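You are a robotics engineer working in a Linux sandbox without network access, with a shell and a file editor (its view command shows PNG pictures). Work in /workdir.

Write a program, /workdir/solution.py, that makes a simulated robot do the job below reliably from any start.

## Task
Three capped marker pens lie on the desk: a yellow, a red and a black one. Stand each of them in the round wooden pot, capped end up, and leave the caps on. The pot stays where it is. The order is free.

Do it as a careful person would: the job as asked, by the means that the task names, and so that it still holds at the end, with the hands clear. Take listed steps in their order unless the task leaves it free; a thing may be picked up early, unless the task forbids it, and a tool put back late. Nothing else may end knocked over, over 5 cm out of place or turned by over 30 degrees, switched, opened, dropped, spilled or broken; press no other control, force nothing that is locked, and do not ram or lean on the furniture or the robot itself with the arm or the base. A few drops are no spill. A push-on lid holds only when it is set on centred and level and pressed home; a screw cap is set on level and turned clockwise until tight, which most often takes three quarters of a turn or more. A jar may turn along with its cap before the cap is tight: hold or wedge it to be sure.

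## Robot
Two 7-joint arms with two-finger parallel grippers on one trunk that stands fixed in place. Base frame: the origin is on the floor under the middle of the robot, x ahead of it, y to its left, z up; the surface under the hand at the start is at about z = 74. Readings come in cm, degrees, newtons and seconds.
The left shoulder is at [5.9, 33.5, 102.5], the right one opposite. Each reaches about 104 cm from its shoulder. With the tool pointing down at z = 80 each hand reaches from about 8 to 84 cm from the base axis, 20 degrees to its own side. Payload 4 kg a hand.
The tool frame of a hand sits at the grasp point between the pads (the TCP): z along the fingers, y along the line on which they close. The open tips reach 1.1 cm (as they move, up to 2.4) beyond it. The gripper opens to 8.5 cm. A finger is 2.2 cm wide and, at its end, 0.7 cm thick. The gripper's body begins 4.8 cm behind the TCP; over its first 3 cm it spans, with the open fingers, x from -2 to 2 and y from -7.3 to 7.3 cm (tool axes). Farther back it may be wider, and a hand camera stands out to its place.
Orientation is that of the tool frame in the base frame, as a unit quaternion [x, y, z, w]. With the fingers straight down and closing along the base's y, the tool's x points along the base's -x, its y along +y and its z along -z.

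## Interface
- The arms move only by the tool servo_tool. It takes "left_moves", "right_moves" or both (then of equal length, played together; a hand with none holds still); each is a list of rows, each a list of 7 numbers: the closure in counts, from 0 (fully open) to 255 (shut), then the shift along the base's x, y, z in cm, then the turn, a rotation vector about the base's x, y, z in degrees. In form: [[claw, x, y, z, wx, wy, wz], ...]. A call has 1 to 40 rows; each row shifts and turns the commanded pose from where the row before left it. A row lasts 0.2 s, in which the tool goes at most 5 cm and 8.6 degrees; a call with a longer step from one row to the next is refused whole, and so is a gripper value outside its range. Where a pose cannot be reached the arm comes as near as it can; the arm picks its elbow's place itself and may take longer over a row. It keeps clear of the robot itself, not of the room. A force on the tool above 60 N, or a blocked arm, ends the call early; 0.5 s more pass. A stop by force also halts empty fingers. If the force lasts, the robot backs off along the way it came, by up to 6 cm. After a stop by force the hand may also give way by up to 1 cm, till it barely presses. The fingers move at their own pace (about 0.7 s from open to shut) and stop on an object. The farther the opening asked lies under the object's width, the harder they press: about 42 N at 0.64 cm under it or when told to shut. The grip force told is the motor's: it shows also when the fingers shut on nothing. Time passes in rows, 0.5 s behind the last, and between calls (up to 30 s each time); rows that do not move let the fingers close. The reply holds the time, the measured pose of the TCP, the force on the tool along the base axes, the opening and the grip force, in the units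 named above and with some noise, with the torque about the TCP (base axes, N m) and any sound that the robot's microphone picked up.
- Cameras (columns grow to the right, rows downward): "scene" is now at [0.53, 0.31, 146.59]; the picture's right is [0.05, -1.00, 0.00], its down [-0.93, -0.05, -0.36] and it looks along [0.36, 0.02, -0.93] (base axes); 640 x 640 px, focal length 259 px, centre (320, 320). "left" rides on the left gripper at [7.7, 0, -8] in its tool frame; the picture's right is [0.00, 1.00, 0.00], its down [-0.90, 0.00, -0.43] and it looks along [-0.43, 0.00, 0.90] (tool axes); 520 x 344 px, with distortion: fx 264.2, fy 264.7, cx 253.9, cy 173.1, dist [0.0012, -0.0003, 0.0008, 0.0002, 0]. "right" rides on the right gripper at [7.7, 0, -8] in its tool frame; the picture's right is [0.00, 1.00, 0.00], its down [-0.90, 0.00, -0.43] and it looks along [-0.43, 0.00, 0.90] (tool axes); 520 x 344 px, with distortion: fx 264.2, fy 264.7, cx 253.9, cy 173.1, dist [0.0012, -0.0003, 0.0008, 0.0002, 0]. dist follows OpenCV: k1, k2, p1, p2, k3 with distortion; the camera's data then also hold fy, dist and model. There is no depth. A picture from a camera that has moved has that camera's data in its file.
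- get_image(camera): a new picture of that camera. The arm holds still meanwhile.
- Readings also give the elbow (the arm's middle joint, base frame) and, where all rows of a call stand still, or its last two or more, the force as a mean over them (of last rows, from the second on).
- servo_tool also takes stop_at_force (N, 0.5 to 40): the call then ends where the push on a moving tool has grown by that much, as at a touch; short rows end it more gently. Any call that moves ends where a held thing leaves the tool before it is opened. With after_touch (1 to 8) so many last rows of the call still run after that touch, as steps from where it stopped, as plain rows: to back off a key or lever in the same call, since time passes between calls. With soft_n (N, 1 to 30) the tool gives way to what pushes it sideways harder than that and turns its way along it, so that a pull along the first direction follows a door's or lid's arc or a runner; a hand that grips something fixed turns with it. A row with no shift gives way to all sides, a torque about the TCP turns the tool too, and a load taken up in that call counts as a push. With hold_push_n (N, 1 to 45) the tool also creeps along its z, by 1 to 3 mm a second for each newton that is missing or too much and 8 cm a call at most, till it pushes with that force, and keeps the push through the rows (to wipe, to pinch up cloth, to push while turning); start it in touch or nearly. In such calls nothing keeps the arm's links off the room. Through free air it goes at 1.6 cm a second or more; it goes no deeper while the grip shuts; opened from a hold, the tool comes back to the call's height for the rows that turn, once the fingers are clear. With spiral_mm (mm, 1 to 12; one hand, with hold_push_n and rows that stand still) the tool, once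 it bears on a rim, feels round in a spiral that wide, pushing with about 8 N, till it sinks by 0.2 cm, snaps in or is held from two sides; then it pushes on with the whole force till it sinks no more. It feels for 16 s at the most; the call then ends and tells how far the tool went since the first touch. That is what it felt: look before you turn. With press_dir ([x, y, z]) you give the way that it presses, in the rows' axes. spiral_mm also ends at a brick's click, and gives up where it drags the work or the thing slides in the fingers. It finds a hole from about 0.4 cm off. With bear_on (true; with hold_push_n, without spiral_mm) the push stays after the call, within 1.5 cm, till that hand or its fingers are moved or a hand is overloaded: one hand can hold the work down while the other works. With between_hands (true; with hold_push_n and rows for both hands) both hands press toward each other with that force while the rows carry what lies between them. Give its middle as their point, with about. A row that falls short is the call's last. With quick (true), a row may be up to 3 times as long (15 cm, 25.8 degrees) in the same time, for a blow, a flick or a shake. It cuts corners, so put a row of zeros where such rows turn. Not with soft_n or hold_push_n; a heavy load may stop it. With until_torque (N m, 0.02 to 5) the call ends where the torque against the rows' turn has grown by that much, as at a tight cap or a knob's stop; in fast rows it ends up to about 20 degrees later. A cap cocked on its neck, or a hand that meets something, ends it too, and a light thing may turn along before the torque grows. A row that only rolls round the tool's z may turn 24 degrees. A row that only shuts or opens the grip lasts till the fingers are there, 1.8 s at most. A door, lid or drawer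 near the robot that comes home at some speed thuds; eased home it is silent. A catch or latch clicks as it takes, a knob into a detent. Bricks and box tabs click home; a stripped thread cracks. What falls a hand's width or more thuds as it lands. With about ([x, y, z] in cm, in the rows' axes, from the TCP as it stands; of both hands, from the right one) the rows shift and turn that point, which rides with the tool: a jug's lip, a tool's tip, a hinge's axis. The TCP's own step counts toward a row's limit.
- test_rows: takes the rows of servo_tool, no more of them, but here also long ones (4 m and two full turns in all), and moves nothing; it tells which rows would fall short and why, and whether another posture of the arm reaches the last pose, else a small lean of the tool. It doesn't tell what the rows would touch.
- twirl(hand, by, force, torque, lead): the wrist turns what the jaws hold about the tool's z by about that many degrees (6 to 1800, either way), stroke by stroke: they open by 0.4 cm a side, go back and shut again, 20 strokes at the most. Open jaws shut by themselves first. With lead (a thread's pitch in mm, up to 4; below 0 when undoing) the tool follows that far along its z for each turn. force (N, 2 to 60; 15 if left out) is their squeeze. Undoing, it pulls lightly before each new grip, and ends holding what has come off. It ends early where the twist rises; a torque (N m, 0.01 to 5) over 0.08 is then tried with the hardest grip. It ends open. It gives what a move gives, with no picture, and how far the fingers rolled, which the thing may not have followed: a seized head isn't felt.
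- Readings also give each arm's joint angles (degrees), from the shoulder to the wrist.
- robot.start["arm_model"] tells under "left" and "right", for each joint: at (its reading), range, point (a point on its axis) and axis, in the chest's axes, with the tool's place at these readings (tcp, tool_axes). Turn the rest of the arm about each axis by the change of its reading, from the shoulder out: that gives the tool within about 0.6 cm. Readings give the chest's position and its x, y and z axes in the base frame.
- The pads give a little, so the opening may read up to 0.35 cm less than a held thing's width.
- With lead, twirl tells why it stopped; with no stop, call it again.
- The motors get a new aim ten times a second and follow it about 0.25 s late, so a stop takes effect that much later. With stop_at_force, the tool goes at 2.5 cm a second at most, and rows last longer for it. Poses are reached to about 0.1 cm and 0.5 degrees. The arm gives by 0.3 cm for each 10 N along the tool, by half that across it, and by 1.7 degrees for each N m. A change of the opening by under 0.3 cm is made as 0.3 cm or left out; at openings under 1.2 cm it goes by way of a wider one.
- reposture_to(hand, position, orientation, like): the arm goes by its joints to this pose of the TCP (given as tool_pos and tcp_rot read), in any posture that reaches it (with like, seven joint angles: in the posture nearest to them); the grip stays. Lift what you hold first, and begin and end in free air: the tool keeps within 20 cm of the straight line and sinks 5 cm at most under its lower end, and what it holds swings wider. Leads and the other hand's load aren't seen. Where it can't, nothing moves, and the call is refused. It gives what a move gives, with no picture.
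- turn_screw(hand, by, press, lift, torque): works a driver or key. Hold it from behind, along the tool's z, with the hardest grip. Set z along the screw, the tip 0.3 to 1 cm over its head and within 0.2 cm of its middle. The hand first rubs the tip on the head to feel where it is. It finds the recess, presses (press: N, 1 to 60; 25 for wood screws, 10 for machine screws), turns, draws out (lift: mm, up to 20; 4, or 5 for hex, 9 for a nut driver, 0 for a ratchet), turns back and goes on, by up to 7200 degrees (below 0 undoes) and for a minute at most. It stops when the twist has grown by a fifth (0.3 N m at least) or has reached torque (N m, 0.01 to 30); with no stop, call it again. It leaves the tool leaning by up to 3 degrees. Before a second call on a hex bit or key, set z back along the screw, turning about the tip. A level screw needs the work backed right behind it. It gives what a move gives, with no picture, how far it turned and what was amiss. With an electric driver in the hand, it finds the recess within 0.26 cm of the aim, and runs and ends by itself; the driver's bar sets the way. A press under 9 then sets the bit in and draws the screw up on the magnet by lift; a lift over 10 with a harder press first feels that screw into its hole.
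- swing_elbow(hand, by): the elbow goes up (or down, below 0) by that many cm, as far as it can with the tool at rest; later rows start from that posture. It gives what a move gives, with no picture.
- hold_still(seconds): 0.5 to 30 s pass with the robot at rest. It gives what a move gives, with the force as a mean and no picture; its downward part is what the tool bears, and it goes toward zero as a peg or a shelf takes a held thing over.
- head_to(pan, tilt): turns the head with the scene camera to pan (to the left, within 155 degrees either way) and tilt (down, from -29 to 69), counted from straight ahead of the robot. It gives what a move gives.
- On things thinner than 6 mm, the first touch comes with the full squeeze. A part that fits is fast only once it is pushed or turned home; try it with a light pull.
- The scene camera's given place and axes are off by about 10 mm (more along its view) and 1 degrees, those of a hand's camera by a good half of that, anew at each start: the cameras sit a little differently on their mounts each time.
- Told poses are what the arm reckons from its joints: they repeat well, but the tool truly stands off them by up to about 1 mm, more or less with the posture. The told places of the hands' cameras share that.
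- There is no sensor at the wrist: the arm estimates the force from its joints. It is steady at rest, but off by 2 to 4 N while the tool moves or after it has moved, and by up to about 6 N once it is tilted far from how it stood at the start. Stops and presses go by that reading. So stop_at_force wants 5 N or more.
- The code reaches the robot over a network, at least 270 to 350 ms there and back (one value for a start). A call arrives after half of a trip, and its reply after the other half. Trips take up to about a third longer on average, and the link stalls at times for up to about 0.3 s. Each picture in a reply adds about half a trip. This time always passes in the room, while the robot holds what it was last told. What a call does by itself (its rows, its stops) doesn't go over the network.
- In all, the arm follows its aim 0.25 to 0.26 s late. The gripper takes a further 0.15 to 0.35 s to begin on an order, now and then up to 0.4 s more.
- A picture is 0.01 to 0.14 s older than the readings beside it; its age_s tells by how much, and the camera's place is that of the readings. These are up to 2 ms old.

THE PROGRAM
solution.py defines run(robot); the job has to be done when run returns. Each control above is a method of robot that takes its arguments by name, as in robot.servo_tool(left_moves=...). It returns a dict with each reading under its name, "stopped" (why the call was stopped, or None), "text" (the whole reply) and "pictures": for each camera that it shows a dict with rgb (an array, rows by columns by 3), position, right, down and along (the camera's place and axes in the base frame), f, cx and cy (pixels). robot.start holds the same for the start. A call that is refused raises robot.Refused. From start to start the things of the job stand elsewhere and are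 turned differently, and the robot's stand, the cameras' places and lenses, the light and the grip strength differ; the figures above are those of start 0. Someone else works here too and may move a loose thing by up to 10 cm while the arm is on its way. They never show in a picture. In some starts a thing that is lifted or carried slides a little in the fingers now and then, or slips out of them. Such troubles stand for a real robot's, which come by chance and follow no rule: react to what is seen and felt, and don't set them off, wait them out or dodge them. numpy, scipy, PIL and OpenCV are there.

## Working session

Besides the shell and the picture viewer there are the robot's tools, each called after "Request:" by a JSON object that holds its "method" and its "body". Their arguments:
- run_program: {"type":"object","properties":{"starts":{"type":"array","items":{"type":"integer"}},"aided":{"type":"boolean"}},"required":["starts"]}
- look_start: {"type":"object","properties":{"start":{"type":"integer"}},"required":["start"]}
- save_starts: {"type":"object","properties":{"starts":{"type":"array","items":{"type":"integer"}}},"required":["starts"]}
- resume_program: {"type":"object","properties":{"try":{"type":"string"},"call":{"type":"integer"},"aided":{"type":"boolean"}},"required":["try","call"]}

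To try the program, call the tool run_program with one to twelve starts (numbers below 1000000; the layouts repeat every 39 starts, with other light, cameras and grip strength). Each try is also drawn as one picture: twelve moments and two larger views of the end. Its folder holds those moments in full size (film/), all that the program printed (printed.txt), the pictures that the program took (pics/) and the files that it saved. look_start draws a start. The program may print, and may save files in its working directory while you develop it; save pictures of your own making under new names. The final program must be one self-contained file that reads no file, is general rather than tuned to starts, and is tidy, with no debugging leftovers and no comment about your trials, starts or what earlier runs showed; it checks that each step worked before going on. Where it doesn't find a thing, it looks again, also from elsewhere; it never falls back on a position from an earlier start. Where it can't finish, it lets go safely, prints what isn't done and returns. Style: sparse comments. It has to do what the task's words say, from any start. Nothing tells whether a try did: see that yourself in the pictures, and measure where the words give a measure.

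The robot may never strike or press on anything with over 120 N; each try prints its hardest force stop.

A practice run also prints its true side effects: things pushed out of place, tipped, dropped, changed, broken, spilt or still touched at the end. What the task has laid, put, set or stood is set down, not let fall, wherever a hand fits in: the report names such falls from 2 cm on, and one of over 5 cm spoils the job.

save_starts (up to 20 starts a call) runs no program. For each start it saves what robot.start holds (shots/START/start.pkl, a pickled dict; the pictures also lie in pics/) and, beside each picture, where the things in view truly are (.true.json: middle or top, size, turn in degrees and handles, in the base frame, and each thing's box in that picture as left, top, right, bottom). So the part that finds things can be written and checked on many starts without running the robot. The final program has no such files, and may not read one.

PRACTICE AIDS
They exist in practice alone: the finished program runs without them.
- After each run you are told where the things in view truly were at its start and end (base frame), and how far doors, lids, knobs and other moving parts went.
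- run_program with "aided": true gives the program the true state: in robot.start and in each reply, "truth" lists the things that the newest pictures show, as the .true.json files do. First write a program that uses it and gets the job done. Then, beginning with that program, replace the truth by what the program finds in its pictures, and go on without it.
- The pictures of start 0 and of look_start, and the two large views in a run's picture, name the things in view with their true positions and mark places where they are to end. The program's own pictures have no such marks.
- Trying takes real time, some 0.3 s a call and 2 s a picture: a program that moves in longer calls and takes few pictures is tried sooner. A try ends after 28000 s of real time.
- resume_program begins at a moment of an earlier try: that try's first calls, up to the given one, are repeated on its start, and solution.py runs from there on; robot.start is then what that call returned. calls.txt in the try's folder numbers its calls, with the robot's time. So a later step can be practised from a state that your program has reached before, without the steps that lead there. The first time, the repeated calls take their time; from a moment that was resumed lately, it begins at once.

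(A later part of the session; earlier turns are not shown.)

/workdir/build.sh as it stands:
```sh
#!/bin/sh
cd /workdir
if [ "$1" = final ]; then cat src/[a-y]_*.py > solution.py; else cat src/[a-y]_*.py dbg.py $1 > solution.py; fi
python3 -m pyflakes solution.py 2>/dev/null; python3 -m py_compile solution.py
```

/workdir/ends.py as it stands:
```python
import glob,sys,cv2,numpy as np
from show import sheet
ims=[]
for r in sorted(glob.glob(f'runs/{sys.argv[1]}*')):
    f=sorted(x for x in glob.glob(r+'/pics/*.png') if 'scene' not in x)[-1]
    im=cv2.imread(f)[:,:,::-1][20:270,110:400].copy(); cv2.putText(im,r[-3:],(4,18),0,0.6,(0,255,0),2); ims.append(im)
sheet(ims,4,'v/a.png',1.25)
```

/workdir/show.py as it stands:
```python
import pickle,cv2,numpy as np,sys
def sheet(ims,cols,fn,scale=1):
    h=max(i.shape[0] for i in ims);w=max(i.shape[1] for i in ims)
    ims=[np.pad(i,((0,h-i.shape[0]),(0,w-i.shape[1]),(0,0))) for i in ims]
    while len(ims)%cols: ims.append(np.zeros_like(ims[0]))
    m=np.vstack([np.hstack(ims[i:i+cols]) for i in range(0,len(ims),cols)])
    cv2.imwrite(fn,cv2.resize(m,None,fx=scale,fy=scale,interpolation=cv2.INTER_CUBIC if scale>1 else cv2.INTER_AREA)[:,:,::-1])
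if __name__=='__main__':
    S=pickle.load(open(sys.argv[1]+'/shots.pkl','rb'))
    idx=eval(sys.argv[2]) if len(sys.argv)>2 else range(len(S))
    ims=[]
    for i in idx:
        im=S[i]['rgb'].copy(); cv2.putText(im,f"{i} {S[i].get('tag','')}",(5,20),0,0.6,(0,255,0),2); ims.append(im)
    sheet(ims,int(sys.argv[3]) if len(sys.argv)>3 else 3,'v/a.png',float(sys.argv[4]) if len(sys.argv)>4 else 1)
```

Request:
{"method": "run_program", "body": {"starts": [423,425,424,400,401,402,403,404,405,406,407,408], "aided": false}}

```text
start 423: the program ran to its end; ended at 578 s after 253 calls; force stops 0; side effects: none; picture: runs/021_start423/film.png
truly, at the start (base frame, cm): marker pen middle [35.0, 15.9, 74.7], turned 0.0 degrees; pen pot top [43.0, 5.0, 75.2], turned 0.0 degrees; marker pen middle [35.8, -15.5, 74.7], turned -1.0 degrees; marker pen middle [25.9, -20.6, 74.7], turned 0.0 degrees; tablet computer middle [55.7, 12.7, 84.1], turned -89.0 degrees; near screen middle [71.7, -23.5, 113.6], turned -103.0 degrees; toy elephant middle [70.4, -18.4, 84.7], turned -70.0 degrees; burl pen pot middle [43.0, 5.0, 79.1], turned 0.0 degrees; far screen middle [71.2, 31.7, 113.6], turned -74.0 degrees; audio interface monitor knob middle [66.1, -21.0, 78.2], turned to 135.0 degrees (shut 0.0, open 270.0); computer mouse middle [42.4, -34.1, 76.5], turned -150.0 degrees; audio interface phantom switch middle [65.6, -13.5, 78.0], turned to -0.0 degrees (shut 0.0, open 50.0); marker cap middle [35.7, -21.4, 74.8], turned -1.0 degrees; audio interface gain knob middle [66.1, -9.0, 78.2], turned to 0.0 degrees (shut 0.0, open 270.0); interface lead middle [60.8, -10.3, 74.5]; mouse mat middle [38.4, -32.6, 74.1], turned -4.0 degrees
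truly, at the end (base frame, cm): pen pot top [43.0, 5.0, 75.2], turned 0.0 degrees; marker pen middle [43.6, 7.7, 81.3], turned -170.0 degrees; marker pen middle [44.3, 2.6, 81.3], turned -166.0 degrees; headphones middle [39.1, 51.5, 78.6], turned -160.0 degrees; little desk lamp middle [59.8, 61.0, 101.7], turned 0.0 degrees; computer mouse middle [42.4, -34.1, 76.5], turned -150.0 degrees; mug middle [57.8, 43.2, 80.8], turned -55.0 degrees; far screen middle [71.2, 31.7, 113.6], turned -74.0 degrees; mouse mat middle [38.4, -32.6, 74.1], turned -4.0 degrees; near screen middle [71.7, -23.5, 113.6], turned -103.0 degrees; marker cap middle [44.3, 9.1, 86.9], turned -170.0 degrees; three-way outlet splitter middle [60.2, -51.9, 75.4], turned 8.0 degrees; tablet computer middle [55.7, 12.7, 84.1], turned -89.0 degrees; marker cap middle [39.3, 3.3, 87.1], turned -179.0 degrees
truly, parts that move: audio interface monitor knob turns from 0 (shut) to 270 (open) degrees: 135 at the start, 135 to 135 on the way, 135 at the end; audio interface phantom switch turns from 0 (shut) to 50 (open) degrees: -0 at the start, -0 to -0 on the way, -0 at the end; audio interface gain knob turns from 0 (shut) to 270 (open) degrees: 0 at the start, 0 to 0 on the way, 0 at the end
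the yellow pen slipped out of the fingers; looking again
the black pen slipped out of the fingers; looking again
the black pen slipped out of the fingers; looking again
all three pens stand in the pot

start 425: the program ran to its end; ended at 453 s after 177 calls; force stops 0; side effects: none; picture: runs/021_start425/film.png
truly, at the start (base frame, cm): marker pen middle [35.0, 15.9, 74.7], turned 0.0 degrees; pen pot top [43.0, 5.0, 75.2], turned 0.0 degrees; marker pen middle [35.8, -15.5, 74.7], turned -1.0 degrees; marker pen middle [25.9, -20.6, 74.7], turned 0.0 degrees; tablet power button middle [59.2, 23.7, 94.1], slid to -0.0 (shut 0.0, open 0.1); tablet computer middle [55.7, 12.7, 84.1], turned -89.0 degrees; far screen middle [71.2, 31.7, 113.6], turned -74.0 degrees; near screen middle [71.7, -23.5, 113.6], turned -103.0 degrees; computer mouse middle [42.4, -34.1, 76.5], turned -150.0 degrees; toy elephant middle [70.4, -18.4, 84.7], turned -70.0 degrees; audio interface monitor knob middle [66.1, -21.0, 78.2], turned to 135.0 degrees (shut 0.0, open 270.0); mouse mat middle [38.4, -32.6, 74.1], turned -4.0 degrees; three-way outlet splitter middle [60.2, -51.9, 75.4], turned 8.0 degrees; burl pen pot middle [43.0, 5.0, 79.1], turned 0.0 degrees; audio interface phantom switch middle [65.6, -13.5, 78.0], turned to -0.0 degrees (shut 0.0, open 50.0); marker cap middle [35.7, -21.4, 74.8], turned -1.0 degrees
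truly, at the end (base frame, cm): pen pot top [43.0, 5.0, 75.2], turned 0.0 degrees; marker pen middle [43.8, 7.6, 81.3], turned -177.0 degrees; marker pen middle [44.6, 2.7, 81.3], turned 172.0 degrees; headphones middle [39.1, 51.5, 78.6], turned -160.0 degrees; tablet power button middle [59.2, 23.7, 94.1], slid to -0.0 (shut 0.0, open 0.1); little desk lamp middle [59.8, 61.0, 101.7], turned 0.0 degrees; computer mouse middle [42.4, -34.1, 76.5], turned -150.0 degrees; mug middle [57.8, 43.2, 80.8], turned -55.0 degrees; far screen middle [71.2, 31.7, 113.6], turned -74.0 degrees; mouse mat middle [38.4, -32.6, 74.1], turned -4.0 degrees; near screen middle [71.7, -23.5, 113.6], turned -103.0 degrees; marker cap middle [44.5, 9.0, 87.0], turned -177.0 degrees; three-way outlet splitter middle [60.2, -51.9, 75.4], turned 8.0 degrees; tablet computer middle [55.7, 12.7, 84.1], turned -89.0 degrees; marker cap middle [39.6, 2.8, 87.1], turned -179.0 degrees
truly, parts that move: tablet power button slides from 0 (shut) to 1 (open) mm: -0 at the start, -0 to -0 on the way, -0 at the end; audio interface monitor knob turns from 0 (shut) to 270 (open) degrees: 135 at the start, 135 to 135 on the way, 135 at the end; audio interface phantom switch turns from 0 (shut) to 50 (open) degrees: -0 at the start, -0 to -0 on the way, -0 at the end; audio interface gain knob turns from 0 (shut) to 270 (open) degrees: 0 at the start, 0 to 0 on the way, 0 at the end
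all three pens stand in the pot

start 424: the program ran to its end; ended at 424 s after 176 calls; force stops 0; side effects: none; picture: runs/021_start424/film.png
truly, at the start (base frame, cm): marker pen middle [40.0, 15.9, 74.7], turned 0.0 degrees; pen pot top [48.0, 5.0, 75.2], turned 0.0 degrees; marker pen middle [40.8, -15.5, 74.7], turned -1.0 degrees; marker pen middle [30.9, -20.6, 74.7], turned 0.0 degrees; tablet power button middle [64.2, 23.7, 94.1], slid to -0.0 (shut 0.0, open 0.1); tablet computer middle [60.7, 12.7, 84.1], turned -89.0 degrees; burl pen pot middle [48.0, 5.0, 79.1], turned 0.0 degrees; marker cap middle [40.0, 10.0, 74.8], turned 0.0 degrees; near screen middle [76.7, -23.5, 113.6], turned -103.0 degrees; computer mouse middle [47.4, -34.1, 76.5], turned -150.0 degrees; marker cap middle [40.7, -21.4, 74.8], turned -1.0 degrees; far screen middle [76.2, 31.7, 113.6], turned -74.0 degrees; mouse mat middle [43.4, -32.6, 74.1], turned -4.0 degrees; toy elephant middle [75.4, -18.4, 84.7], turned -70.0 degrees; audio interface monitor knob middle [71.1, -21.0, 78.2], turned to 135.0 degrees (shut 0.0, open 270.0); marker cap middle [30.9, -26.5, 74.8], turned 0.0 degrees
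truly, at the end (base frame, cm): marker pen middle [45.4, 6.3, 81.3], turned -180.0 degrees; pen pot top [48.0, 5.0, 75.2], turned 0.0 degrees; marker pen middle [49.0, 7.6, 81.3], turned -174.0 degrees; marker pen middle [46.2, 2.9, 81.3], turned 110.0 degrees; headphones middle [44.1, 51.5, 78.6], turned -160.0 degrees; tablet power button middle [64.2, 23.7, 94.1], slid to -0.0 (shut 0.0, open 0.1); computer mouse middle [47.4, -34.1, 76.5], turned -150.0 degrees; mouse mat middle [43.4, -32.6, 74.1], turned -4.0 degrees; little desk lamp middle [64.8, 61.0, 101.7], turned 0.0 degrees; mug middle [62.8, 43.2, 80.8], turned -55.0 degrees; far screen middle [76.2, 31.7, 113.6], turned -74.0 degrees; marker cap middle [49.7, 8.9, 87.0], turned -174.0 degrees; marker cap middle [44.2, 6.6, 87.1], turned -180.0 degrees; near screen middle [76.7, -23.5, 113.6], turned -103.0 degrees; three-way outlet splitter middle [65.2, -51.9, 75.4], turned 8.0 degrees
truly, parts that move: tablet power button slides from 0 (shut) to 1 (open) mm: -0 at the start, -0 to -0 on the way, -0 at the end; audio interface monitor knob turns from 0 (shut) to 270 (open) degrees: 135 at the start, 135 to 135 on the way, 135 at the end; audio interface phantom switch turns from 0 (shut) to 50 (open) degrees: -0 at the start, -0 to -0 on the way, -0 at the end; audio interface gain knob turns from 0 (shut) to 270 (open) degrees: 0 at the start, 0 to 0 on the way, 0 at the end
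the black pen slipped out of the fingers; looking again
all three pens stand in the pot

start 400: the program ran to its end; ended at 370 s after 149 calls; force stops 0; side effects: none; picture: runs/021_start400/film.png
truly, at the start (base frame, cm): marker pen middle [40.0, 10.9, 74.7], turned 0.0 degrees; marker pen middle [40.8, -20.5, 74.7], turned -1.0 degrees; marker pen middle [30.9, -25.6, 74.7], turned 0.0 degrees; tablet computer middle [60.7, 7.7, 84.1], turned -89.0 degrees; computer mouse middle [47.4, -39.1, 76.5], turned -150.0 degrees; mouse mat middle [43.4, -37.6, 74.1], turned -4.0 degrees; marker cap middle [40.7, -26.4, 74.8], turned -1.0 degrees; marker cap middle [40.0, 5.0, 74.8], turned 0.0 degrees; burl pen pot middle [45.1, -6.6, 79.1], turned 179.0 degrees; marker cap middle [30.9, -31.5, 74.8], turned 0.0 degrees; audio interface monitor knob middle [71.1, -26.0, 78.2], turned to 135.0 degrees (shut 0.0, open 270.0); toy elephant middle [75.4, -23.4, 84.7], turned -70.0 degrees; far screen middle [76.2, 26.7, 113.6], turned -74.0 degrees; mug middle [62.8, 38.2, 80.8], turned -55.0 degrees; near screen middle [76.7, -28.5, 113.6], turned -103.0 degrees; three-way outlet splitter middle [65.2, -56.9, 75.4], turned 8.0 degrees
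truly, at the end (base frame, cm): marker pen middle [47.3, -8.3, 81.3], turned -178.0 degrees; marker pen middle [45.5, -3.8, 81.3], turned -152.0 degrees; headphones middle [44.1, 46.5, 78.6], turned -160.0 degrees; little desk lamp middle [64.8, 56.0, 101.7], turned 0.0 degrees; computer mouse middle [47.4, -39.1, 76.5], turned -150.0 degrees; mouse mat middle [43.4, -37.6, 74.1], turned -4.0 degrees; mug middle [62.8, 38.2, 80.8], turned -55.0 degrees; marker cap middle [42.2, -9.7, 87.0], turned 177.0 degrees; marker cap middle [48.1, -9.4, 87.0], turned -178.0 degrees; near screen middle [76.7, -28.5, 113.6], turned -103.0 degrees; far screen middle [76.2, 26.7, 113.6], turned -74.0 degrees
truly, parts that move: audio interface monitor knob turns from 0 (shut) to 270 (open) degrees: 135 at the start, 135 to 135 on the way, 135 at the end; audio interface phantom switch turns from 0 (shut) to 50 (open) degrees: -0 at the start, -0 to -0 on the way, -0 at the end; audio interface gain knob turns from 0 (shut) to 270 (open) degrees: 0 at the start, 0 to 0 on the way, 0 at the end
all three pens stand in the pot

start 401: the program ran to its end; ended at 367 s after 148 calls; force stops 0; side effects: none; picture: runs/021_start401/film.png
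truly, at the start (base frame, cm): marker pen middle [40.0, 10.9, 74.7], turned 0.0 degrees; pen pot top [34.6, -5.8, 75.2], turned -99.0 degrees; marker pen middle [40.8, -20.5, 74.7], turned -1.0 degrees; marker pen middle [30.9, -25.6, 74.7], turned 0.0 degrees; tablet computer middle [60.7, 7.7, 84.1], turned -89.0 degrees; marker cap middle [40.0, 5.0, 74.8], turned 0.0 degrees; computer mouse middle [47.4, -39.1, 76.5], turned -150.0 degrees; burl pen pot middle [34.6, -5.8, 79.1], turned -99.0 degrees; mouse mat middle [43.4, -37.6, 74.1], turned -4.0 degrees; marker cap middle [40.7, -26.4, 74.8], turned -1.0 degrees; near screen middle [76.7, -28.5, 113.6], turned -103.0 degrees; audio interface monitor knob middle [71.1, -26.0, 78.2], turned to 135.0 degrees (shut 0.0, open 270.0); toy elephant middle [75.4, -23.4, 84.7], turned -70.0 degrees; three-way outlet splitter middle [65.2, -56.9, 75.4], turned 8.0 degrees; marker cap middle [30.9, -31.5, 74.8], turned 0.0 degrees; interface lead middle [65.8, -15.3, 74.5]
truly, at the end (base frame, cm): marker pen middle [37.2, -6.9, 81.3], turned -163.0 degrees; pen pot top [34.6, -5.8, 75.2], turned -99.0 degrees; marker pen middle [33.0, -8.1, 81.3], turned -148.0 degrees; marker pen middle [35.0, -3.1, 81.3], turned -176.0 degrees; headphones middle [44.1, 46.5, 78.6], turned -160.0 degrees; little desk lamp middle [64.8, 56.0, 101.7], turned 0.0 degrees; computer mouse middle [47.4, -39.1, 76.5], turned -150.0 degrees; mouse mat middle [43.4, -37.6, 74.1], turned -4.0 degrees; mug middle [62.8, 38.2, 80.8], turned -55.0 degrees; marker cap middle [32.2, -9.4, 87.0], turned -148.0 degrees; marker cap middle [38.2, -7.7, 87.1], turned -163.0 degrees; near screen middle [76.7, -28.5, 113.6], turned -103.0 degrees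; far screen middle [76.2, 26.7, 113.6], turned -74.0 degrees
truly, parts that move: audio interface monitor knob turns from 0 (shut) to 270 (open) degrees: 135 at the start, 135 to 135 on the way, 135 at the end; audio interface phantom switch turns from 0 (shut) to 50 (open) degrees: -0 at the start, -0 to -0 on the way, -0 at the end; audio interface gain knob turns from 0 (shut) to 270 (open) degrees: 0 at the start, 0 to 0 on the way, 0 at the end
all three pens stand in the pot

start 402: the program ran to its end; ended at 730 s after 300 calls; force stops 0; side effects: none; picture: runs/021_start402/film.png
truly, at the start (base frame, cm): marker pen middle [35.0, 20.9, 74.7], turned 0.0 degrees; pen pot top [43.0, 10.0, 75.2], turned 0.0 degrees; marker pen middle [35.8, -10.5, 74.7], turned -1.0 degrees; marker pen middle [25.9, -15.6, 74.7], turned 0.0 degrees; tablet computer middle [55.7, 17.7, 84.1], turned -89.0 degrees; toy elephant middle [70.4, -13.4, 84.7], turned -70.0 degrees; burl pen pot middle [43.0, 10.0, 79.1], turned 0.0 degrees; audio interface monitor knob middle [66.1, -16.0, 78.2], turned to 135.0 degrees (shut 0.0, open 270.0); near screen middle [71.7, -18.5, 113.6], turned -103.0 degrees; audio interface phantom switch middle [65.6, -8.5, 78.0], turned to -0.0 degrees (shut 0.0, open 50.0); audio interface gain knob middle [66.1, -4.0, 78.2], turned to 0.0 degrees (shut 0.0, open 270.0); interface lead middle [60.8, -5.3, 74.5]; computer mouse middle [42.4, -29.1, 76.5], turned -150.0 degrees; marker cap middle [35.0, 15.0, 74.8], turned 0.0 degrees; marker cap middle [35.7, -16.4, 74.8], turned -1.0 degrees; audio interface middle [73.5, -10.0, 77.5], turned -90.0 degrees
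truly, at the end (base frame, cm): marker pen middle [44.6, 7.8, 81.3], turned 173.0 degrees; marker pen middle [43.7, 12.8, 81.3], turned -175.0 degrees; headphones middle [39.1, 56.5, 78.6], turned -160.0 degrees; far screen middle [71.2, 36.7, 113.6], turned -74.0 degrees; mug middle [57.8, 48.2, 80.8], turned -55.0 degrees; marker cap middle [43.9, 14.2, 87.0], turned -175.0 degrees; computer mouse middle [42.4, -29.1, 76.5], turned -150.0 degrees; mouse mat middle [38.4, -27.6, 74.1], turned -4.0 degrees; tablet computer middle [55.7, 17.7, 84.1], turned -89.0 degrees; marker cap middle [39.6, 7.5, 87.0], turned -160.0 degrees; three-way outlet splitter middle [60.2, -46.9, 75.4], turned 8.0 degrees; near screen middle [71.7, -18.5, 113.6], turned -103.0 degrees; marker cap middle [45.3, 6.4, 87.0], turned 173.0 degrees; burl pen pot middle [43.0, 10.0, 79.1], turned 0.0 degrees
truly, parts that move: audio interface monitor knob turns from 0 (shut) to 270 (open) degrees: 135 at the start, 135 to 135 on the way, 135 at the end; audio interface phantom switch turns from 0 (shut) to 50 (open) degrees: -0 at the start, -0 to -0 on the way, -0 at the end; audio interface gain knob turns from 0 (shut) to 270 (open) degrees: 0 at the start, 0 to 0 on the way, 0 at the end; far screen power button slides from 0 (shut) to 2 (open) mm: -0 at the start, -0 to -0 on the way, -0 at the end
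the black pen slipped out of the fingers; looking again
the black pen slipped out of the fingers; looking again
the right arm finds no clear way; looking again
the yellow pen slipped out of the fingers; looking again
all three pens stand in the pot

start 403: the program ran to its end; ended at 359 s after 153 calls; force stops 0; side effects: none; picture: runs/021_start403/film.png
truly, at the start (base frame, cm): marker pen middle [45.0, 15.9, 74.7], turned 0.0 degrees; pen pot top [49.7, -1.0, 75.2], turned 171.0 degrees; marker pen middle [45.8, -15.5, 74.7], turned -1.0 degrees; marker pen middle [35.9, -20.6, 74.7], turned 0.0 degrees; tablet power button middle [69.2, 23.7, 94.1], slid to -0.0 (shut 0.0, open 0.1); tablet computer middle [65.7, 12.7, 84.1], turned -89.0 degrees; marker cap middle [45.7, -21.4, 74.8], turned -1.0 degrees; computer mouse middle [52.4, -34.1, 76.5], turned -150.0 degrees; mouse mat middle [48.4, -32.6, 74.1], turned -4.0 degrees; marker cap middle [45.0, 10.0, 74.8], turned 0.0 degrees; marker cap middle [35.9, -26.5, 74.8], turned 0.0 degrees; burl pen pot middle [49.7, -1.0, 79.1], turned 171.0 degrees; far screen middle [81.2, 31.7, 113.6], turned -74.0 degrees; near screen middle [81.7, -23.5, 113.6], turned -103.0 degrees; audio interface monitor knob middle [76.1, -21.0, 78.2], turned to 135.0 degrees (shut 0.0, open 270.0); toy elephant middle [80.4, -18.4, 84.7], turned -70.0 degrees
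truly, at the end (base frame, cm): marker pen middle [51.8, -2.6, 81.2], turned -170.0 degrees; pen pot top [49.7, -1.0, 75.2], turned 171.0 degrees; marker pen middle [47.6, -2.8, 81.3], turned -160.0 degrees; marker pen middle [50.7, 1.6, 81.3], turned 166.0 degrees; headphones middle [49.1, 51.5, 78.6], turned -160.0 degrees; computer mouse middle [52.4, -34.1, 76.5], turned -150.0 degrees; mouse mat middle [48.4, -32.6, 74.1], turned -4.0 degrees; tablet power button middle [69.2, 23.7, 94.1], slid to -0.0 (shut 0.0, open 0.1); little desk lamp middle [69.8, 61.0, 101.7], turned 0.0 degrees; mug middle [67.8, 43.2, 80.8], turned -55.0 degrees; marker cap middle [46.7, -4.1, 87.0], turned -160.0 degrees; far screen middle [81.2, 31.7, 113.6], turned -74.0 degrees
truly, parts that move: tablet power button slides from 0 (shut) to 1 (open) mm: -0 at the start, -0 to -0 on the way, -0 at the end; audio interface monitor knob turns from 0 (shut) to 270 (open) degrees: 135 at the start, 135 to 135 on the way, 135 at the end; audio interface phantom switch turns from 0 (shut) to 50 (open) degrees: -0 at the start, -0 to -0 on the way, -0 at the end; audio interface gain knob turns from 0 (shut) to 270 (open) degrees: 0 at the start, 0 to 0 on the way, 0 at the end; far screen power button slides from 0 (shut) to 2 (open) mm: -0 at the start, -0 to -0 on the way, -0 at the end
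all three pens stand in the pot

start 404: the program ran to its end; ended at 450 s after 185 calls; force stops 0; side effects: none; picture: runs/021_start404/film.png
truly, at the start (base frame, cm): marker pen middle [40.0, 20.9, 74.7], turned 0.0 degrees; marker pen middle [40.8, -10.5, 74.7], turned -1.0 degrees; marker pen middle [30.9, -15.6, 74.7], turned 0.0 degrees; tablet power button middle [64.2, 28.7, 94.1], slid to -0.0 (shut 0.0, open 0.1); tablet computer middle [60.7, 17.7, 84.1], turned -89.0 degrees; burl pen pot middle [48.0, 10.0, 79.1], turned 0.0 degrees; near screen middle [76.7, -18.5, 113.6], turned -103.0 degrees; far screen middle [76.2, 36.7, 113.6], turned -74.0 degrees; mug middle [62.8, 48.2, 80.8], turned -55.0 degrees; marker cap middle [40.0, 15.0, 74.8], turned 0.0 degrees; toy elephant middle [75.4, -13.4, 84.7], turned -70.0 degrees; marker cap middle [40.7, -16.4, 74.8], turned -1.0 degrees; computer mouse middle [47.4, -29.1, 76.5], turned -150.0 degrees; audio interface monitor knob middle [71.1, -16.0, 78.2], turned to 135.0 degrees (shut 0.0, open 270.0); audio interface phantom switch middle [70.6, -8.5, 78.0], turned to -0.0 degrees (shut 0.0, open 50.0); mouse mat middle [43.4, -27.6, 74.1], turned -4.0 degrees
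truly, at the end (base frame, cm): marker pen middle [49.0, 12.4, 81.2], turned -164.0 degrees; tablet power button middle [64.2, 28.7, 94.1], slid to -0.0 (shut 0.0, open 0.1); headphones middle [44.1, 56.5, 78.6], turned -160.0 degrees; computer mouse middle [47.4, -29.1, 76.5], turned -150.0 degrees; marker cap middle [49.9, 13.9, 86.9], turned -164.0 degrees; mouse mat middle [43.4, -27.6, 74.1], turned -4.0 degrees; mug middle [62.8, 48.2, 80.8], turned -55.0 degrees; far screen middle [76.2, 36.7, 113.6], turned -74.0 degrees; little desk lamp middle [64.8, 66.0, 101.7], turned 0.0 degrees; marker cap middle [44.9, 7.3, 87.0], turned 177.0 degrees; tablet computer middle [60.7, 17.7, 84.1], turned -89.0 degrees; marker cap middle [50.2, 6.3, 87.0], turned 171.0 degrees; three-way outlet splitter middle [65.2, -46.9, 75.4], turned 8.0 degrees
truly, parts that move: tablet power button slides from 0 (shut) to 1 (open) mm: -0 at the start, -0 to -0 on the way, -0 at the end; audio interface monitor knob turns from 0 (shut) to 270 (open) degrees: 135 at the start, 135 to 135 on the way, 135 at the end; audio interface phantom switch turns from 0 (shut) to 50 (open) degrees: -0 at the start, -0 to -0 on the way, -0 at the end; audio interface gain knob turns from 0 (shut) to 270 (open) degrees: 0 at the start, 0 to 0 on the way, 0 at the end
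all three pens stand in the pot

start 405: the program ran to its end; ended at 362 s after 158 calls; force stops 0; side effects: none; picture: runs/021_start405/film.png
truly, at the start (base frame, cm): marker pen middle [45.0, 15.9, 74.7], turned 0.0 degrees; marker pen middle [45.8, -15.5, 74.7], turned -1.0 degrees; marker pen middle [35.9, -20.6, 74.7], turned 0.0 degrees; tablet computer middle [65.7, 12.7, 84.1], turned -89.0 degrees; burl pen pot middle [53.0, 5.0, 79.1], turned 0.0 degrees; marker cap middle [45.7, -21.4, 74.8], turned -1.0 degrees; computer mouse middle [52.4, -34.1, 76.5], turned -150.0 degrees; marker cap middle [45.0, 10.0, 74.8], turned 0.0 degrees; mouse mat middle [48.4, -32.6, 74.1], turned -4.0 degrees; marker cap middle [35.9, -26.5, 74.8], turned 0.0 degrees; far screen middle [81.2, 31.7, 113.6], turned -74.0 degrees; near screen middle [81.7, -23.5, 113.6], turned -103.0 degrees; headphones middle [49.1, 51.5, 78.6], turned -160.0 degrees; mug middle [67.8, 43.2, 80.8], turned -55.0 degrees; audio interface monitor knob middle [76.1, -21.0, 78.2], turned to 135.0 degrees (shut 0.0, open 270.0); toy elephant middle [80.4, -18.4, 84.7], turned -70.0 degrees
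truly, at the end (base frame, cm): marker pen middle [55.6, 5.9, 81.3], turned 134.0 degrees; marker pen middle [50.5, 3.8, 81.3], turned -173.0 degrees; marker pen middle [52.4, 7.8, 81.3], turned 165.0 degrees; headphones middle [49.1, 51.5, 78.6], turned -160.0 degrees; computer mouse middle [52.4, -34.1, 76.5], turned -150.0 degrees; mouse mat middle [48.4, -32.6, 74.1], turned -4.0 degrees; little desk lamp middle [69.8, 61.0, 101.7], turned 0.0 degrees; mug middle [67.8, 43.2, 80.8], turned -55.0 degrees; marker cap middle [51.9, 9.1, 87.0], turned 165.0 degrees; far screen middle [81.2, 31.7, 113.6], turned -74.0 degrees
truly, parts that move: audio interface monitor knob turns from 0 (shut) to 270 (open) degrees: 135 at the start, 135 to 135 on the way, 135 at the end; audio interface phantom switch turns from 0 (shut) to 50 (open) degrees: -0 at the start, -0 to -0 on the way, -0 at the end; audio interface gain knob turns from 0 (shut) to 270 (open) degrees: 0 at the start, 0 to 0 on the way, 0 at the end
all three pens stand in the pot

start 406: the program ran to its end; ended at 389 s after 152 calls; force stops 0; side effects: none; picture: runs/021_start406/film.png
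truly, at the start (base frame, cm): marker pen middle [35.0, 10.9, 74.7], turned 0.0 degrees; pen pot top [43.0, 0.0, 75.2], turned 0.0 degrees; marker pen middle [35.8, -20.5, 74.7], turned -1.0 degrees; marker pen middle [25.9, -25.6, 74.7], turned 0.0 degrees; tablet power button middle [59.2, 18.7, 94.1], slid to -0.0 (shut 0.0, open 0.1); tablet computer middle [55.7, 7.7, 84.1], turned -89.0 degrees; near screen middle [71.7, -28.5, 113.6], turned -103.0 degrees; far screen middle [71.2, 26.7, 113.6], turned -74.0 degrees; burl pen pot middle [43.0, 0.0, 79.1], turned 0.0 degrees; computer mouse middle [42.4, -39.1, 76.5], turned -150.0 degrees; toy elephant middle [70.4, -23.4, 84.7], turned -70.0 degrees; mouse mat middle [38.4, -37.6, 74.1], turned -4.0 degrees; audio interface monitor knob middle [66.1, -26.0, 78.2], turned to 135.0 degrees (shut 0.0, open 270.0); marker cap middle [35.0, 5.0, 74.8], turned 0.0 degrees; marker cap middle [35.7, -26.4, 74.8], turned -1.0 degrees; mug middle [57.8, 38.2, 80.8], turned -55.0 degrees
truly, at the end (base frame, cm): marker pen middle [44.3, -2.3, 81.3], turned 174.0 degrees; pen pot top [43.0, 0.0, 75.2], turned 0.0 degrees; marker pen middle [43.6, 2.6, 81.2], turned -177.0 degrees; little desk lamp middle [59.8, 56.0, 101.7], turned 0.0 degrees; headphones middle [39.1, 46.5, 78.6], turned -160.0 degrees; computer mouse middle [42.4, -39.1, 76.5], turned -150.0 degrees; tablet power button middle [59.2, 18.7, 94.1], slid to -0.0 (shut 0.0, open 0.1); mug middle [57.8, 38.2, 80.8], turned -55.0 degrees; mouse mat middle [38.4, -37.6, 74.1], turned -4.0 degrees; near screen middle [71.7, -28.5, 113.6], turned -103.0 degrees; far screen middle [71.2, 26.7, 113.6], turned -74.0 degrees; three-way outlet splitter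 middle [60.2, -56.9, 75.4], turned 8.0 degrees; toy elephant middle [70.4, -23.4, 84.7], turned -70.0 degrees; marker cap middle [44.4, 4.1, 86.9], turned -177.0 degrees; audio interface monitor knob middle [66.1, -26.0, 78.2], turned to 135.0 degrees (shut 0.0, open 270.0); marker cap middle [45.0, -3.8, 86.9], turned 174.0 degrees
truly, parts that move: tablet power button slides from 0 (shut) to 1 (open) mm: -0 at the start, -0 to -0 on the way, -0 at the end; audio interface monitor knob turns from 0 (shut) to 270 (open) degrees: 135 at the start, 135 to 135 on the way, 135 at the end; audio interface phantom switch turns from 0 (shut) to 50 (open) degrees: -0 at the start, -0 to -0 on the way, -0 at the end; audio interface gain knob turns from 0 (shut) to 270 (open) degrees: 0 at the start, 0 to 0 on the way, 0 at the end
all three pens stand in the pot

start 407: the program ran to its end; ended at 367 s after 148 calls; force stops 0; side effects: none; picture: runs/021_start407/film.png
truly, at the start (base frame, cm): marker pen middle [40.0, 10.9, 74.7], turned 0.0 degrees; pen pot top [48.0, 0.0, 75.2], turned 0.0 degrees; marker pen middle [40.8, -20.5, 74.7], turned -1.0 degrees; marker pen middle [30.9, -25.6, 74.7], turned 0.0 degrees; burl pen pot middle [48.0, 0.0, 79.1], turned 0.0 degrees; tablet computer middle [60.7, 7.7, 84.1], turned -89.0 degrees; marker cap middle [40.0, 5.0, 74.8], turned 0.0 degrees; near screen middle [76.7, -28.5, 113.6], turned -103.0 degrees; computer mouse middle [47.4, -39.1, 76.5], turned -150.0 degrees; toy elephant middle [75.4, -23.4, 84.7], turned -70.0 degrees; audio interface monitor knob middle [71.1, -26.0, 78.2], turned to 135.0 degrees (shut 0.0, open 270.0); mouse mat middle [43.4, -37.6, 74.1], turned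 -4.0 degrees; marker cap middle [40.7, -26.4, 74.8], turned -1.0 degrees; audio interface phantom switch middle [70.6, -18.5, 78.0], turned to -0.0 degrees (shut 0.0, open 50.0); three-way outlet splitter middle [65.2, -56.9, 75.4], turned 8.0 degrees; interface lead middle [65.8, -15.3, 74.5]
truly, at the end (base frame, cm): marker pen middle [49.7, -2.3, 81.3], turned 169.0 degrees; pen pot top [48.0, 0.0, 75.2], turned 0.0 degrees; marker pen middle [48.8, 2.6, 81.3], turned -171.0 degrees; headphones middle [44.1, 46.5, 78.6], turned -160.0 degrees; little desk lamp middle [64.8, 56.0, 101.7], turned 0.0 degrees; computer mouse middle [47.4, -39.1, 76.5], turned -150.0 degrees; mouse mat middle [43.4, -37.6, 74.1], turned -4.0 degrees; mug middle [62.8, 38.2, 80.8], turned -55.0 degrees; near screen middle [76.7, -28.5, 113.6], turned -103.0 degrees; far screen middle [76.2, 26.7, 113.6], turned -74.0 degrees
truly, parts that move: audio interface monitor knob turns from 0 (shut) to 270 (open) degrees: 135 at the start, 135 to 135 on the way, 135 at the end; audio interface phantom switch turns from 0 (shut) to 50 (open) degrees: -0 at the start, -0 to -0 on the way, -0 at the end; audio interface gain knob turns from 0 (shut) to 270 (open) degrees: 0 at the start, 0 to 0 on the way, 0 at the end
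all three pens stand in the pot

start 408: the program ran to its end; ended at 434 s after 187 calls; force stops 0; side effects: none; picture: runs/021_start408/film.png
truly, at the start (base frame, cm): marker pen middle [35.0, 15.9, 74.7], turned 0.0 degrees; pen pot top [43.0, 5.0, 75.2], turned 0.0 degrees; marker pen middle [35.8, -15.5, 74.7], turned -1.0 degrees; marker pen middle [25.9, -20.6, 74.7], turned 0.0 degrees; tablet computer middle [55.7, 12.7, 84.1], turned -89.0 degrees; computer mouse middle [42.4, -34.1, 76.5], turned -150.0 degrees; near screen middle [71.7, -23.5, 113.6], turned -103.0 degrees; burl pen pot middle [43.0, 5.0, 79.1], turned 0.0 degrees; toy elephant middle [70.4, -18.4, 84.7], turned -70.0 degrees; audio interface monitor knob middle [66.1, -21.0, 78.2], turned to 135.0 degrees (shut 0.0, open 270.0); mouse mat middle [38.4, -32.6, 74.1], turned -4.0 degrees; three-way outlet splitter middle [60.2, -51.9, 75.4], turned 8.0 degrees; marker cap middle [35.0, 10.0, 74.8], turned 0.0 degrees; audio interface phantom switch middle [65.6, -13.5, 78.0], turned to -0.0 degrees (shut 0.0, open 50.0); marker cap middle [35.7, -21.4, 74.8], turned -1.0 degrees; far screen middle [71.2, 31.7, 113.6], turned -74.0 degrees
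truly, at the end (base frame, cm): marker pen middle [43.7, 2.9, 81.0], turned 172.0 degrees; pen pot top [43.0, 5.0, 75.2], turned 0.0 degrees; marker pen middle [43.7, 7.8, 81.3], turned -169.0 degrees; headphones middle [39.1, 51.5, 78.6], turned -160.0 degrees; little desk lamp middle [59.8, 61.0, 101.7], turned 0.0 degrees; computer mouse middle [42.4, -34.1, 76.5], turned -150.0 degrees; mug middle [57.8, 43.2, 80.8], turned -55.0 degrees; far screen middle [71.2, 31.7, 113.6], turned -74.0 degrees; mouse mat middle [38.4, -32.6, 74.1], turned -4.0 degrees; near screen middle [71.7, -23.5, 113.6], turned -103.0 degrees; marker cap middle [44.2, 9.0, 87.0], turned -169.0 degrees; marker cap middle [39.1, 6.6, 87.0], turned -180.0 degrees; three-way outlet splitter middle [60.2, -51.9, 75.4], turned 8.0 degrees; tablet computer middle [55.7, 12.7, 84.1], turned -89.0 degrees
truly, parts that move: audio interface monitor knob turns from 0 (shut) to 270 (open) degrees: 135 at the start, 135 to 135 on the way, 135 at the end; audio interface phantom switch turns from 0 (shut) to 50 (open) degrees: -0 at the start, -0 to -0 on the way, -0 at the end; audio interface gain knob turns from 0 (shut) to 270 (open) degrees: 0 at the start, 0 to 0 on the way, 0 at the end
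the right arm fell short: out of reach; looking again
all three pens stand in the pot
```

```bash
cd /workdir && python3 ends.py 021 && ls runs/021_start408 && cat runs/021_start408/calls.txt | cut -c1-200 | sed -n 1,200p
```

```text
calls.txt
film
film.png
pics
printed.txt
solution.py
1 5.2 s reposture_to
2 15.1 s reposture_to
3 20.2 s reposture_to
4 20.6 s get_image
5 28.8 s reposture_to
6 29.1 s get_image
7 33.3 s reposture_to
8 33.6 s get_image
9 40.5 s reposture_to
10 40.8 s get_image
11 43.1 s reposture_to
12 43.5 s get_image
13 46.5 s reposture_to
14 46.8 s get_image
15 49.0 s reposture_to
16 49.3 s get_image
17 53.0 s reposture_to
18 53.3 s get_image
19 58.5 s reposture_to
20 59.9 s reposture_to
21 61.2 s head_to
22 61.5 s get_image
23 71.0 s reposture_to
24 71.3 s get_image
25 76.7 s reposture_to
26 77.1 s get_image
27 83.0 s reposture_to
28 84.3 s reposture_to
29 84.6 s get_image
30 89.5 s reposture_to
31 89.9 s get_image
32 93.0 s servo_tool
33 97.2 s reposture_to
34 97.5 s get_image
35 100.7 s reposture_to
36 101.0 s get_image
37 102.6 s servo_tool
38 104.2 s servo_tool
39 106.0 s servo_tool
40 107.7 s servo_tool
41 108.8 s servo_tool
42 110.8 s servo_tool
43 111.2 s test_rows
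44 119.0 s servo_tool
45 119.3 s test_rows
46 121.2 s servo_tool
47 121.5 s get_image
48 122.0 s get_image
49 122.5 s test_rows
50 126.5 s servo_tool
51 126.8 s test_rows
52 128.6 s servo_tool
53 128.8 s get_image
54 130.0 s servo_tool
55 134.7 s servo_tool
56 139.4 s servo_tool
57 140.8 s servo_tool
58 142.8 s servo_tool
59 144.2 s servo_tool
60 150.3 s reposture_to
61 153.0 s reposture_to
62 153.3 s get_image
63 158.3 s reposture_to
64 160.2 s reposture_to
65 160.4 s get_image
66 171.3 s reposture_to
67 171.6 s get_image
68 175.7 s servo_tool
69 179.2 s reposture_to
70 179.5 s get_image
71 181.4 s reposture_to
72 181.7 s get_image
73 183.3 s servo_tool
74 185.1 s servo_tool
75 186.7 s servo_tool
76 188.3 s servo_tool
77 189.3 s servo_tool
78 189.7 s test_rows
79 192.3 s servo_tool
80 194.3 s servo_tool
81 195.7 s servo_tool
82 197.3 s servo_tool
83 200.2 s reposture_to
84 205.5 s reposture_to
85 207.6 s reposture_to
86 207.9 s get_image
87 214.2 s reposture_to
88 217.2 s reposture_to
89 217.5 s get_image
90 221.9 s reposture_to
91 222.2 s get_image
92 224.3 s reposture_to
93 224.6 s get_image
94 226.2 s servo_tool
95 228.1 s servo_tool
96 229.7 s servo_tool
97 231.1 s servo_tool
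98 232.1 s servo_tool
99 233.7 s servo_tool
100 234.1 s test_rows
101 242.2 s servo_tool
102 242.5 s get_image
103 243.0 s get_image
104 243.5 s test_rows
105 248.4 s servo_tool
106 248.7 s get_image
107 249.8 s servo_tool
108 256.4 s servo_tool
109 261.0 s servo_tool
110 262.4 s servo_tool
111 264.4 s servo_tool
112 265.8 s servo_tool
113 272.8 s reposture_to
114 276.6 s reposture_to
115 276.9 s get_image
116 283.6 s reposture_to
117 283.9 s get_image
118 287.1 s reposture_to
119 287.4 s get_image
120 290.6 s servo_tool
121 295.9 s reposture_to
122 296.3 s get_image
123 299.0 s reposture_to
124 299.3 s get_image
125 300.9 s servo_tool
126 302.6 s servo_tool
127 304.4 s servo_tool
128 306.2 s servo_tool
129 307.2 s servo_tool
130 307.5 s test_rows
131 310.4 s servo_tool
132 311.3 s servo_tool
133 312.3 s servo_tool
134 313.1 s test_rows
135 316.0 s servo_tool
136 316.3 s test_rows
137 317.4 s servo_tool
138 319.7 s servo_tool
139 321.1 s servo_tool
140 322.5 s servo_tool
141 324.7 s servo_tool
142 329.3 s reposture_to
143 329.7 s get_image
144 335.1 s reposture_to
145 335.4 s get_image
146 340.3 s reposture_to
147 340.6 s get_image
148 343.6 s reposture_to
149 343.9 s get_image
150 348.9 s reposture_to
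151 351.0 s reposture_to
152 351.3 s get_image
153 354.0 s reposture_to
154 354.4 s get_image
155 355.9 s servo_tool
156 357.5 s servo_tool
157 359.4 s servo_tool
158 361.0 s servo_tool
159 362.0 s servo_tool
160 363.9 s servo_tool
161 364.2 s test_rows
162 371.1 s servo_tool
163 371.4 s test_rows
164 373.2 s servo_tool
165 373.5 s get_image
166 374.1 s get_image
167 374.5 s test_rows
168 378.4 s servo_tool
169 378.7 s test_rows
170 380.5 s servo_tool
171 380.9 s get_image
172 382.2 s servo_tool
173 389.0 s servo_tool
174 393.7 s servo_tool
175 395.1 s servo_tool
176 397.1 s servo_tool
177 398.4 s servo_tool
178 404.8 s reposture_to
179 406.8 s reposture_to
180 407.1 s get_image
181 411.9 s reposture_to
182 413.8 s reposture_to
183 414.1 s get_image
184 425.0 s reposture_to
185 425.3 s get_image
186 432.1 s reposture_to
187 433.6 s reposture_to
```

View /workdir/v/a.png

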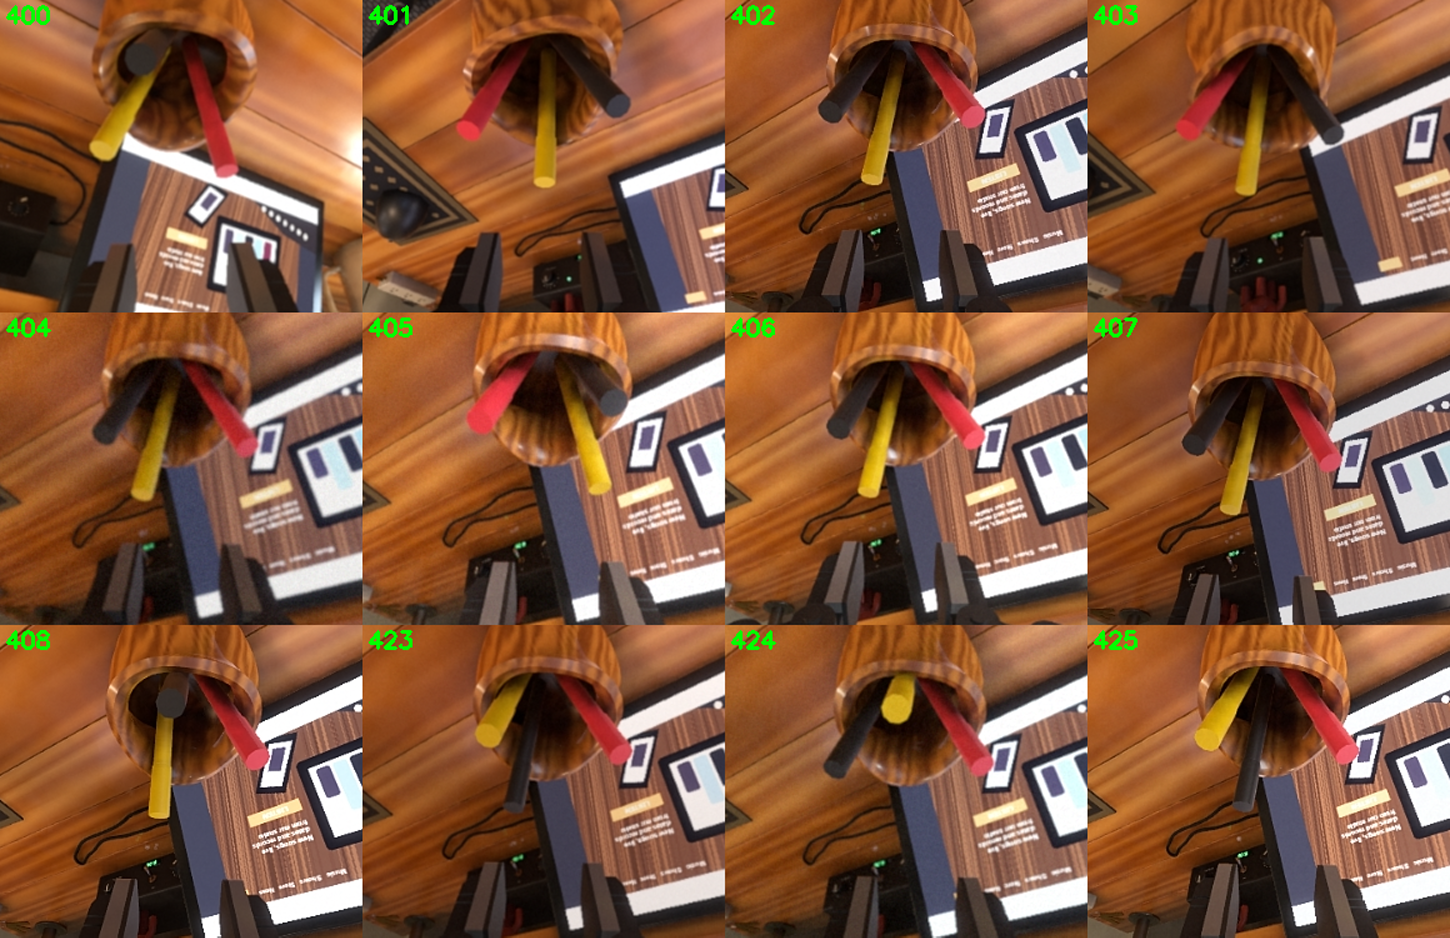

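View /workdir/runs/021_start408/film.png

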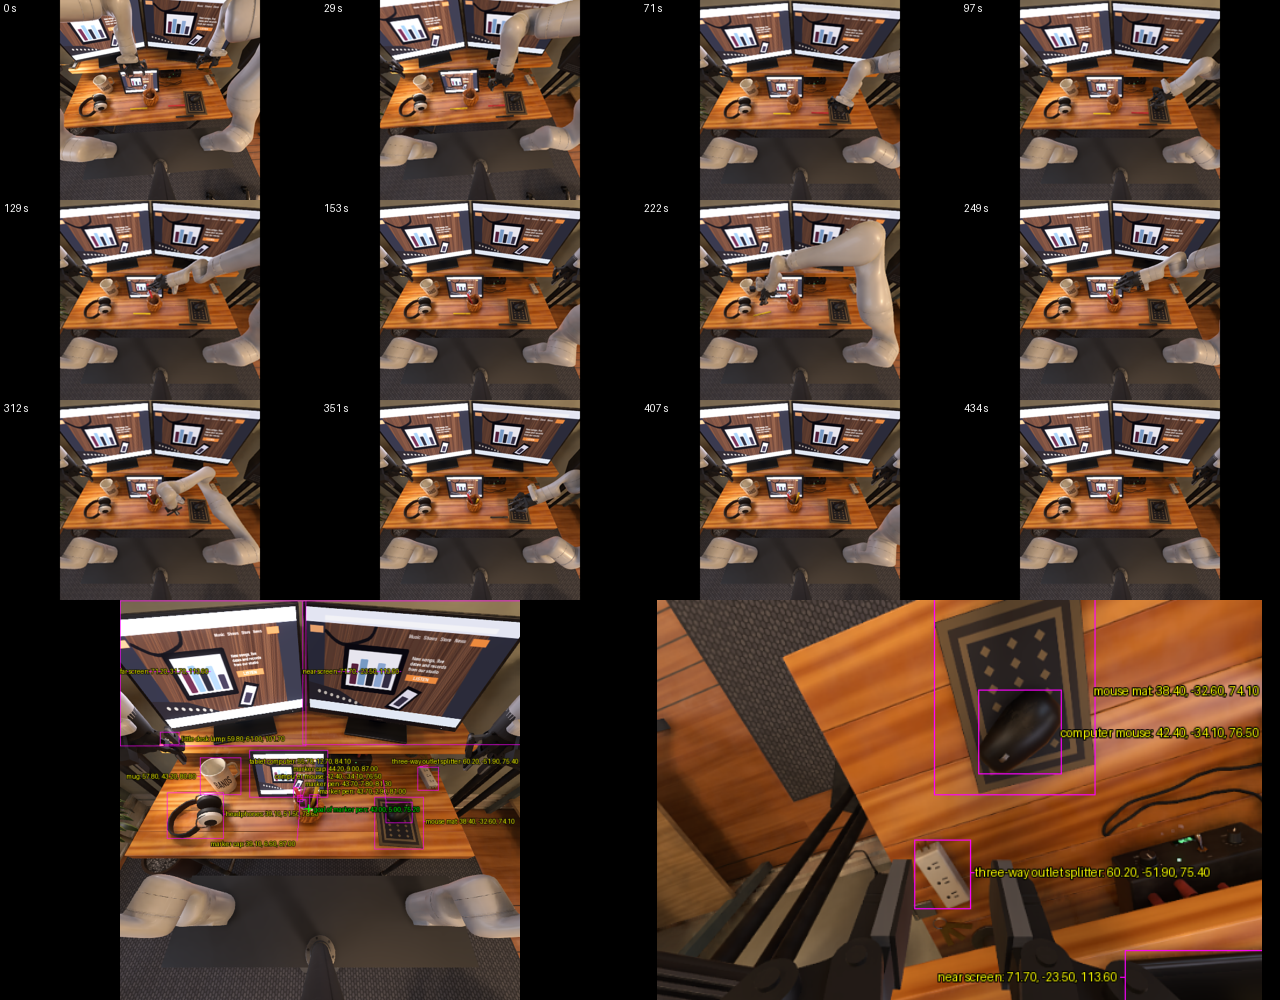

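```bash
cd /workdir && ./build.sh
```

```text
(no output)
```

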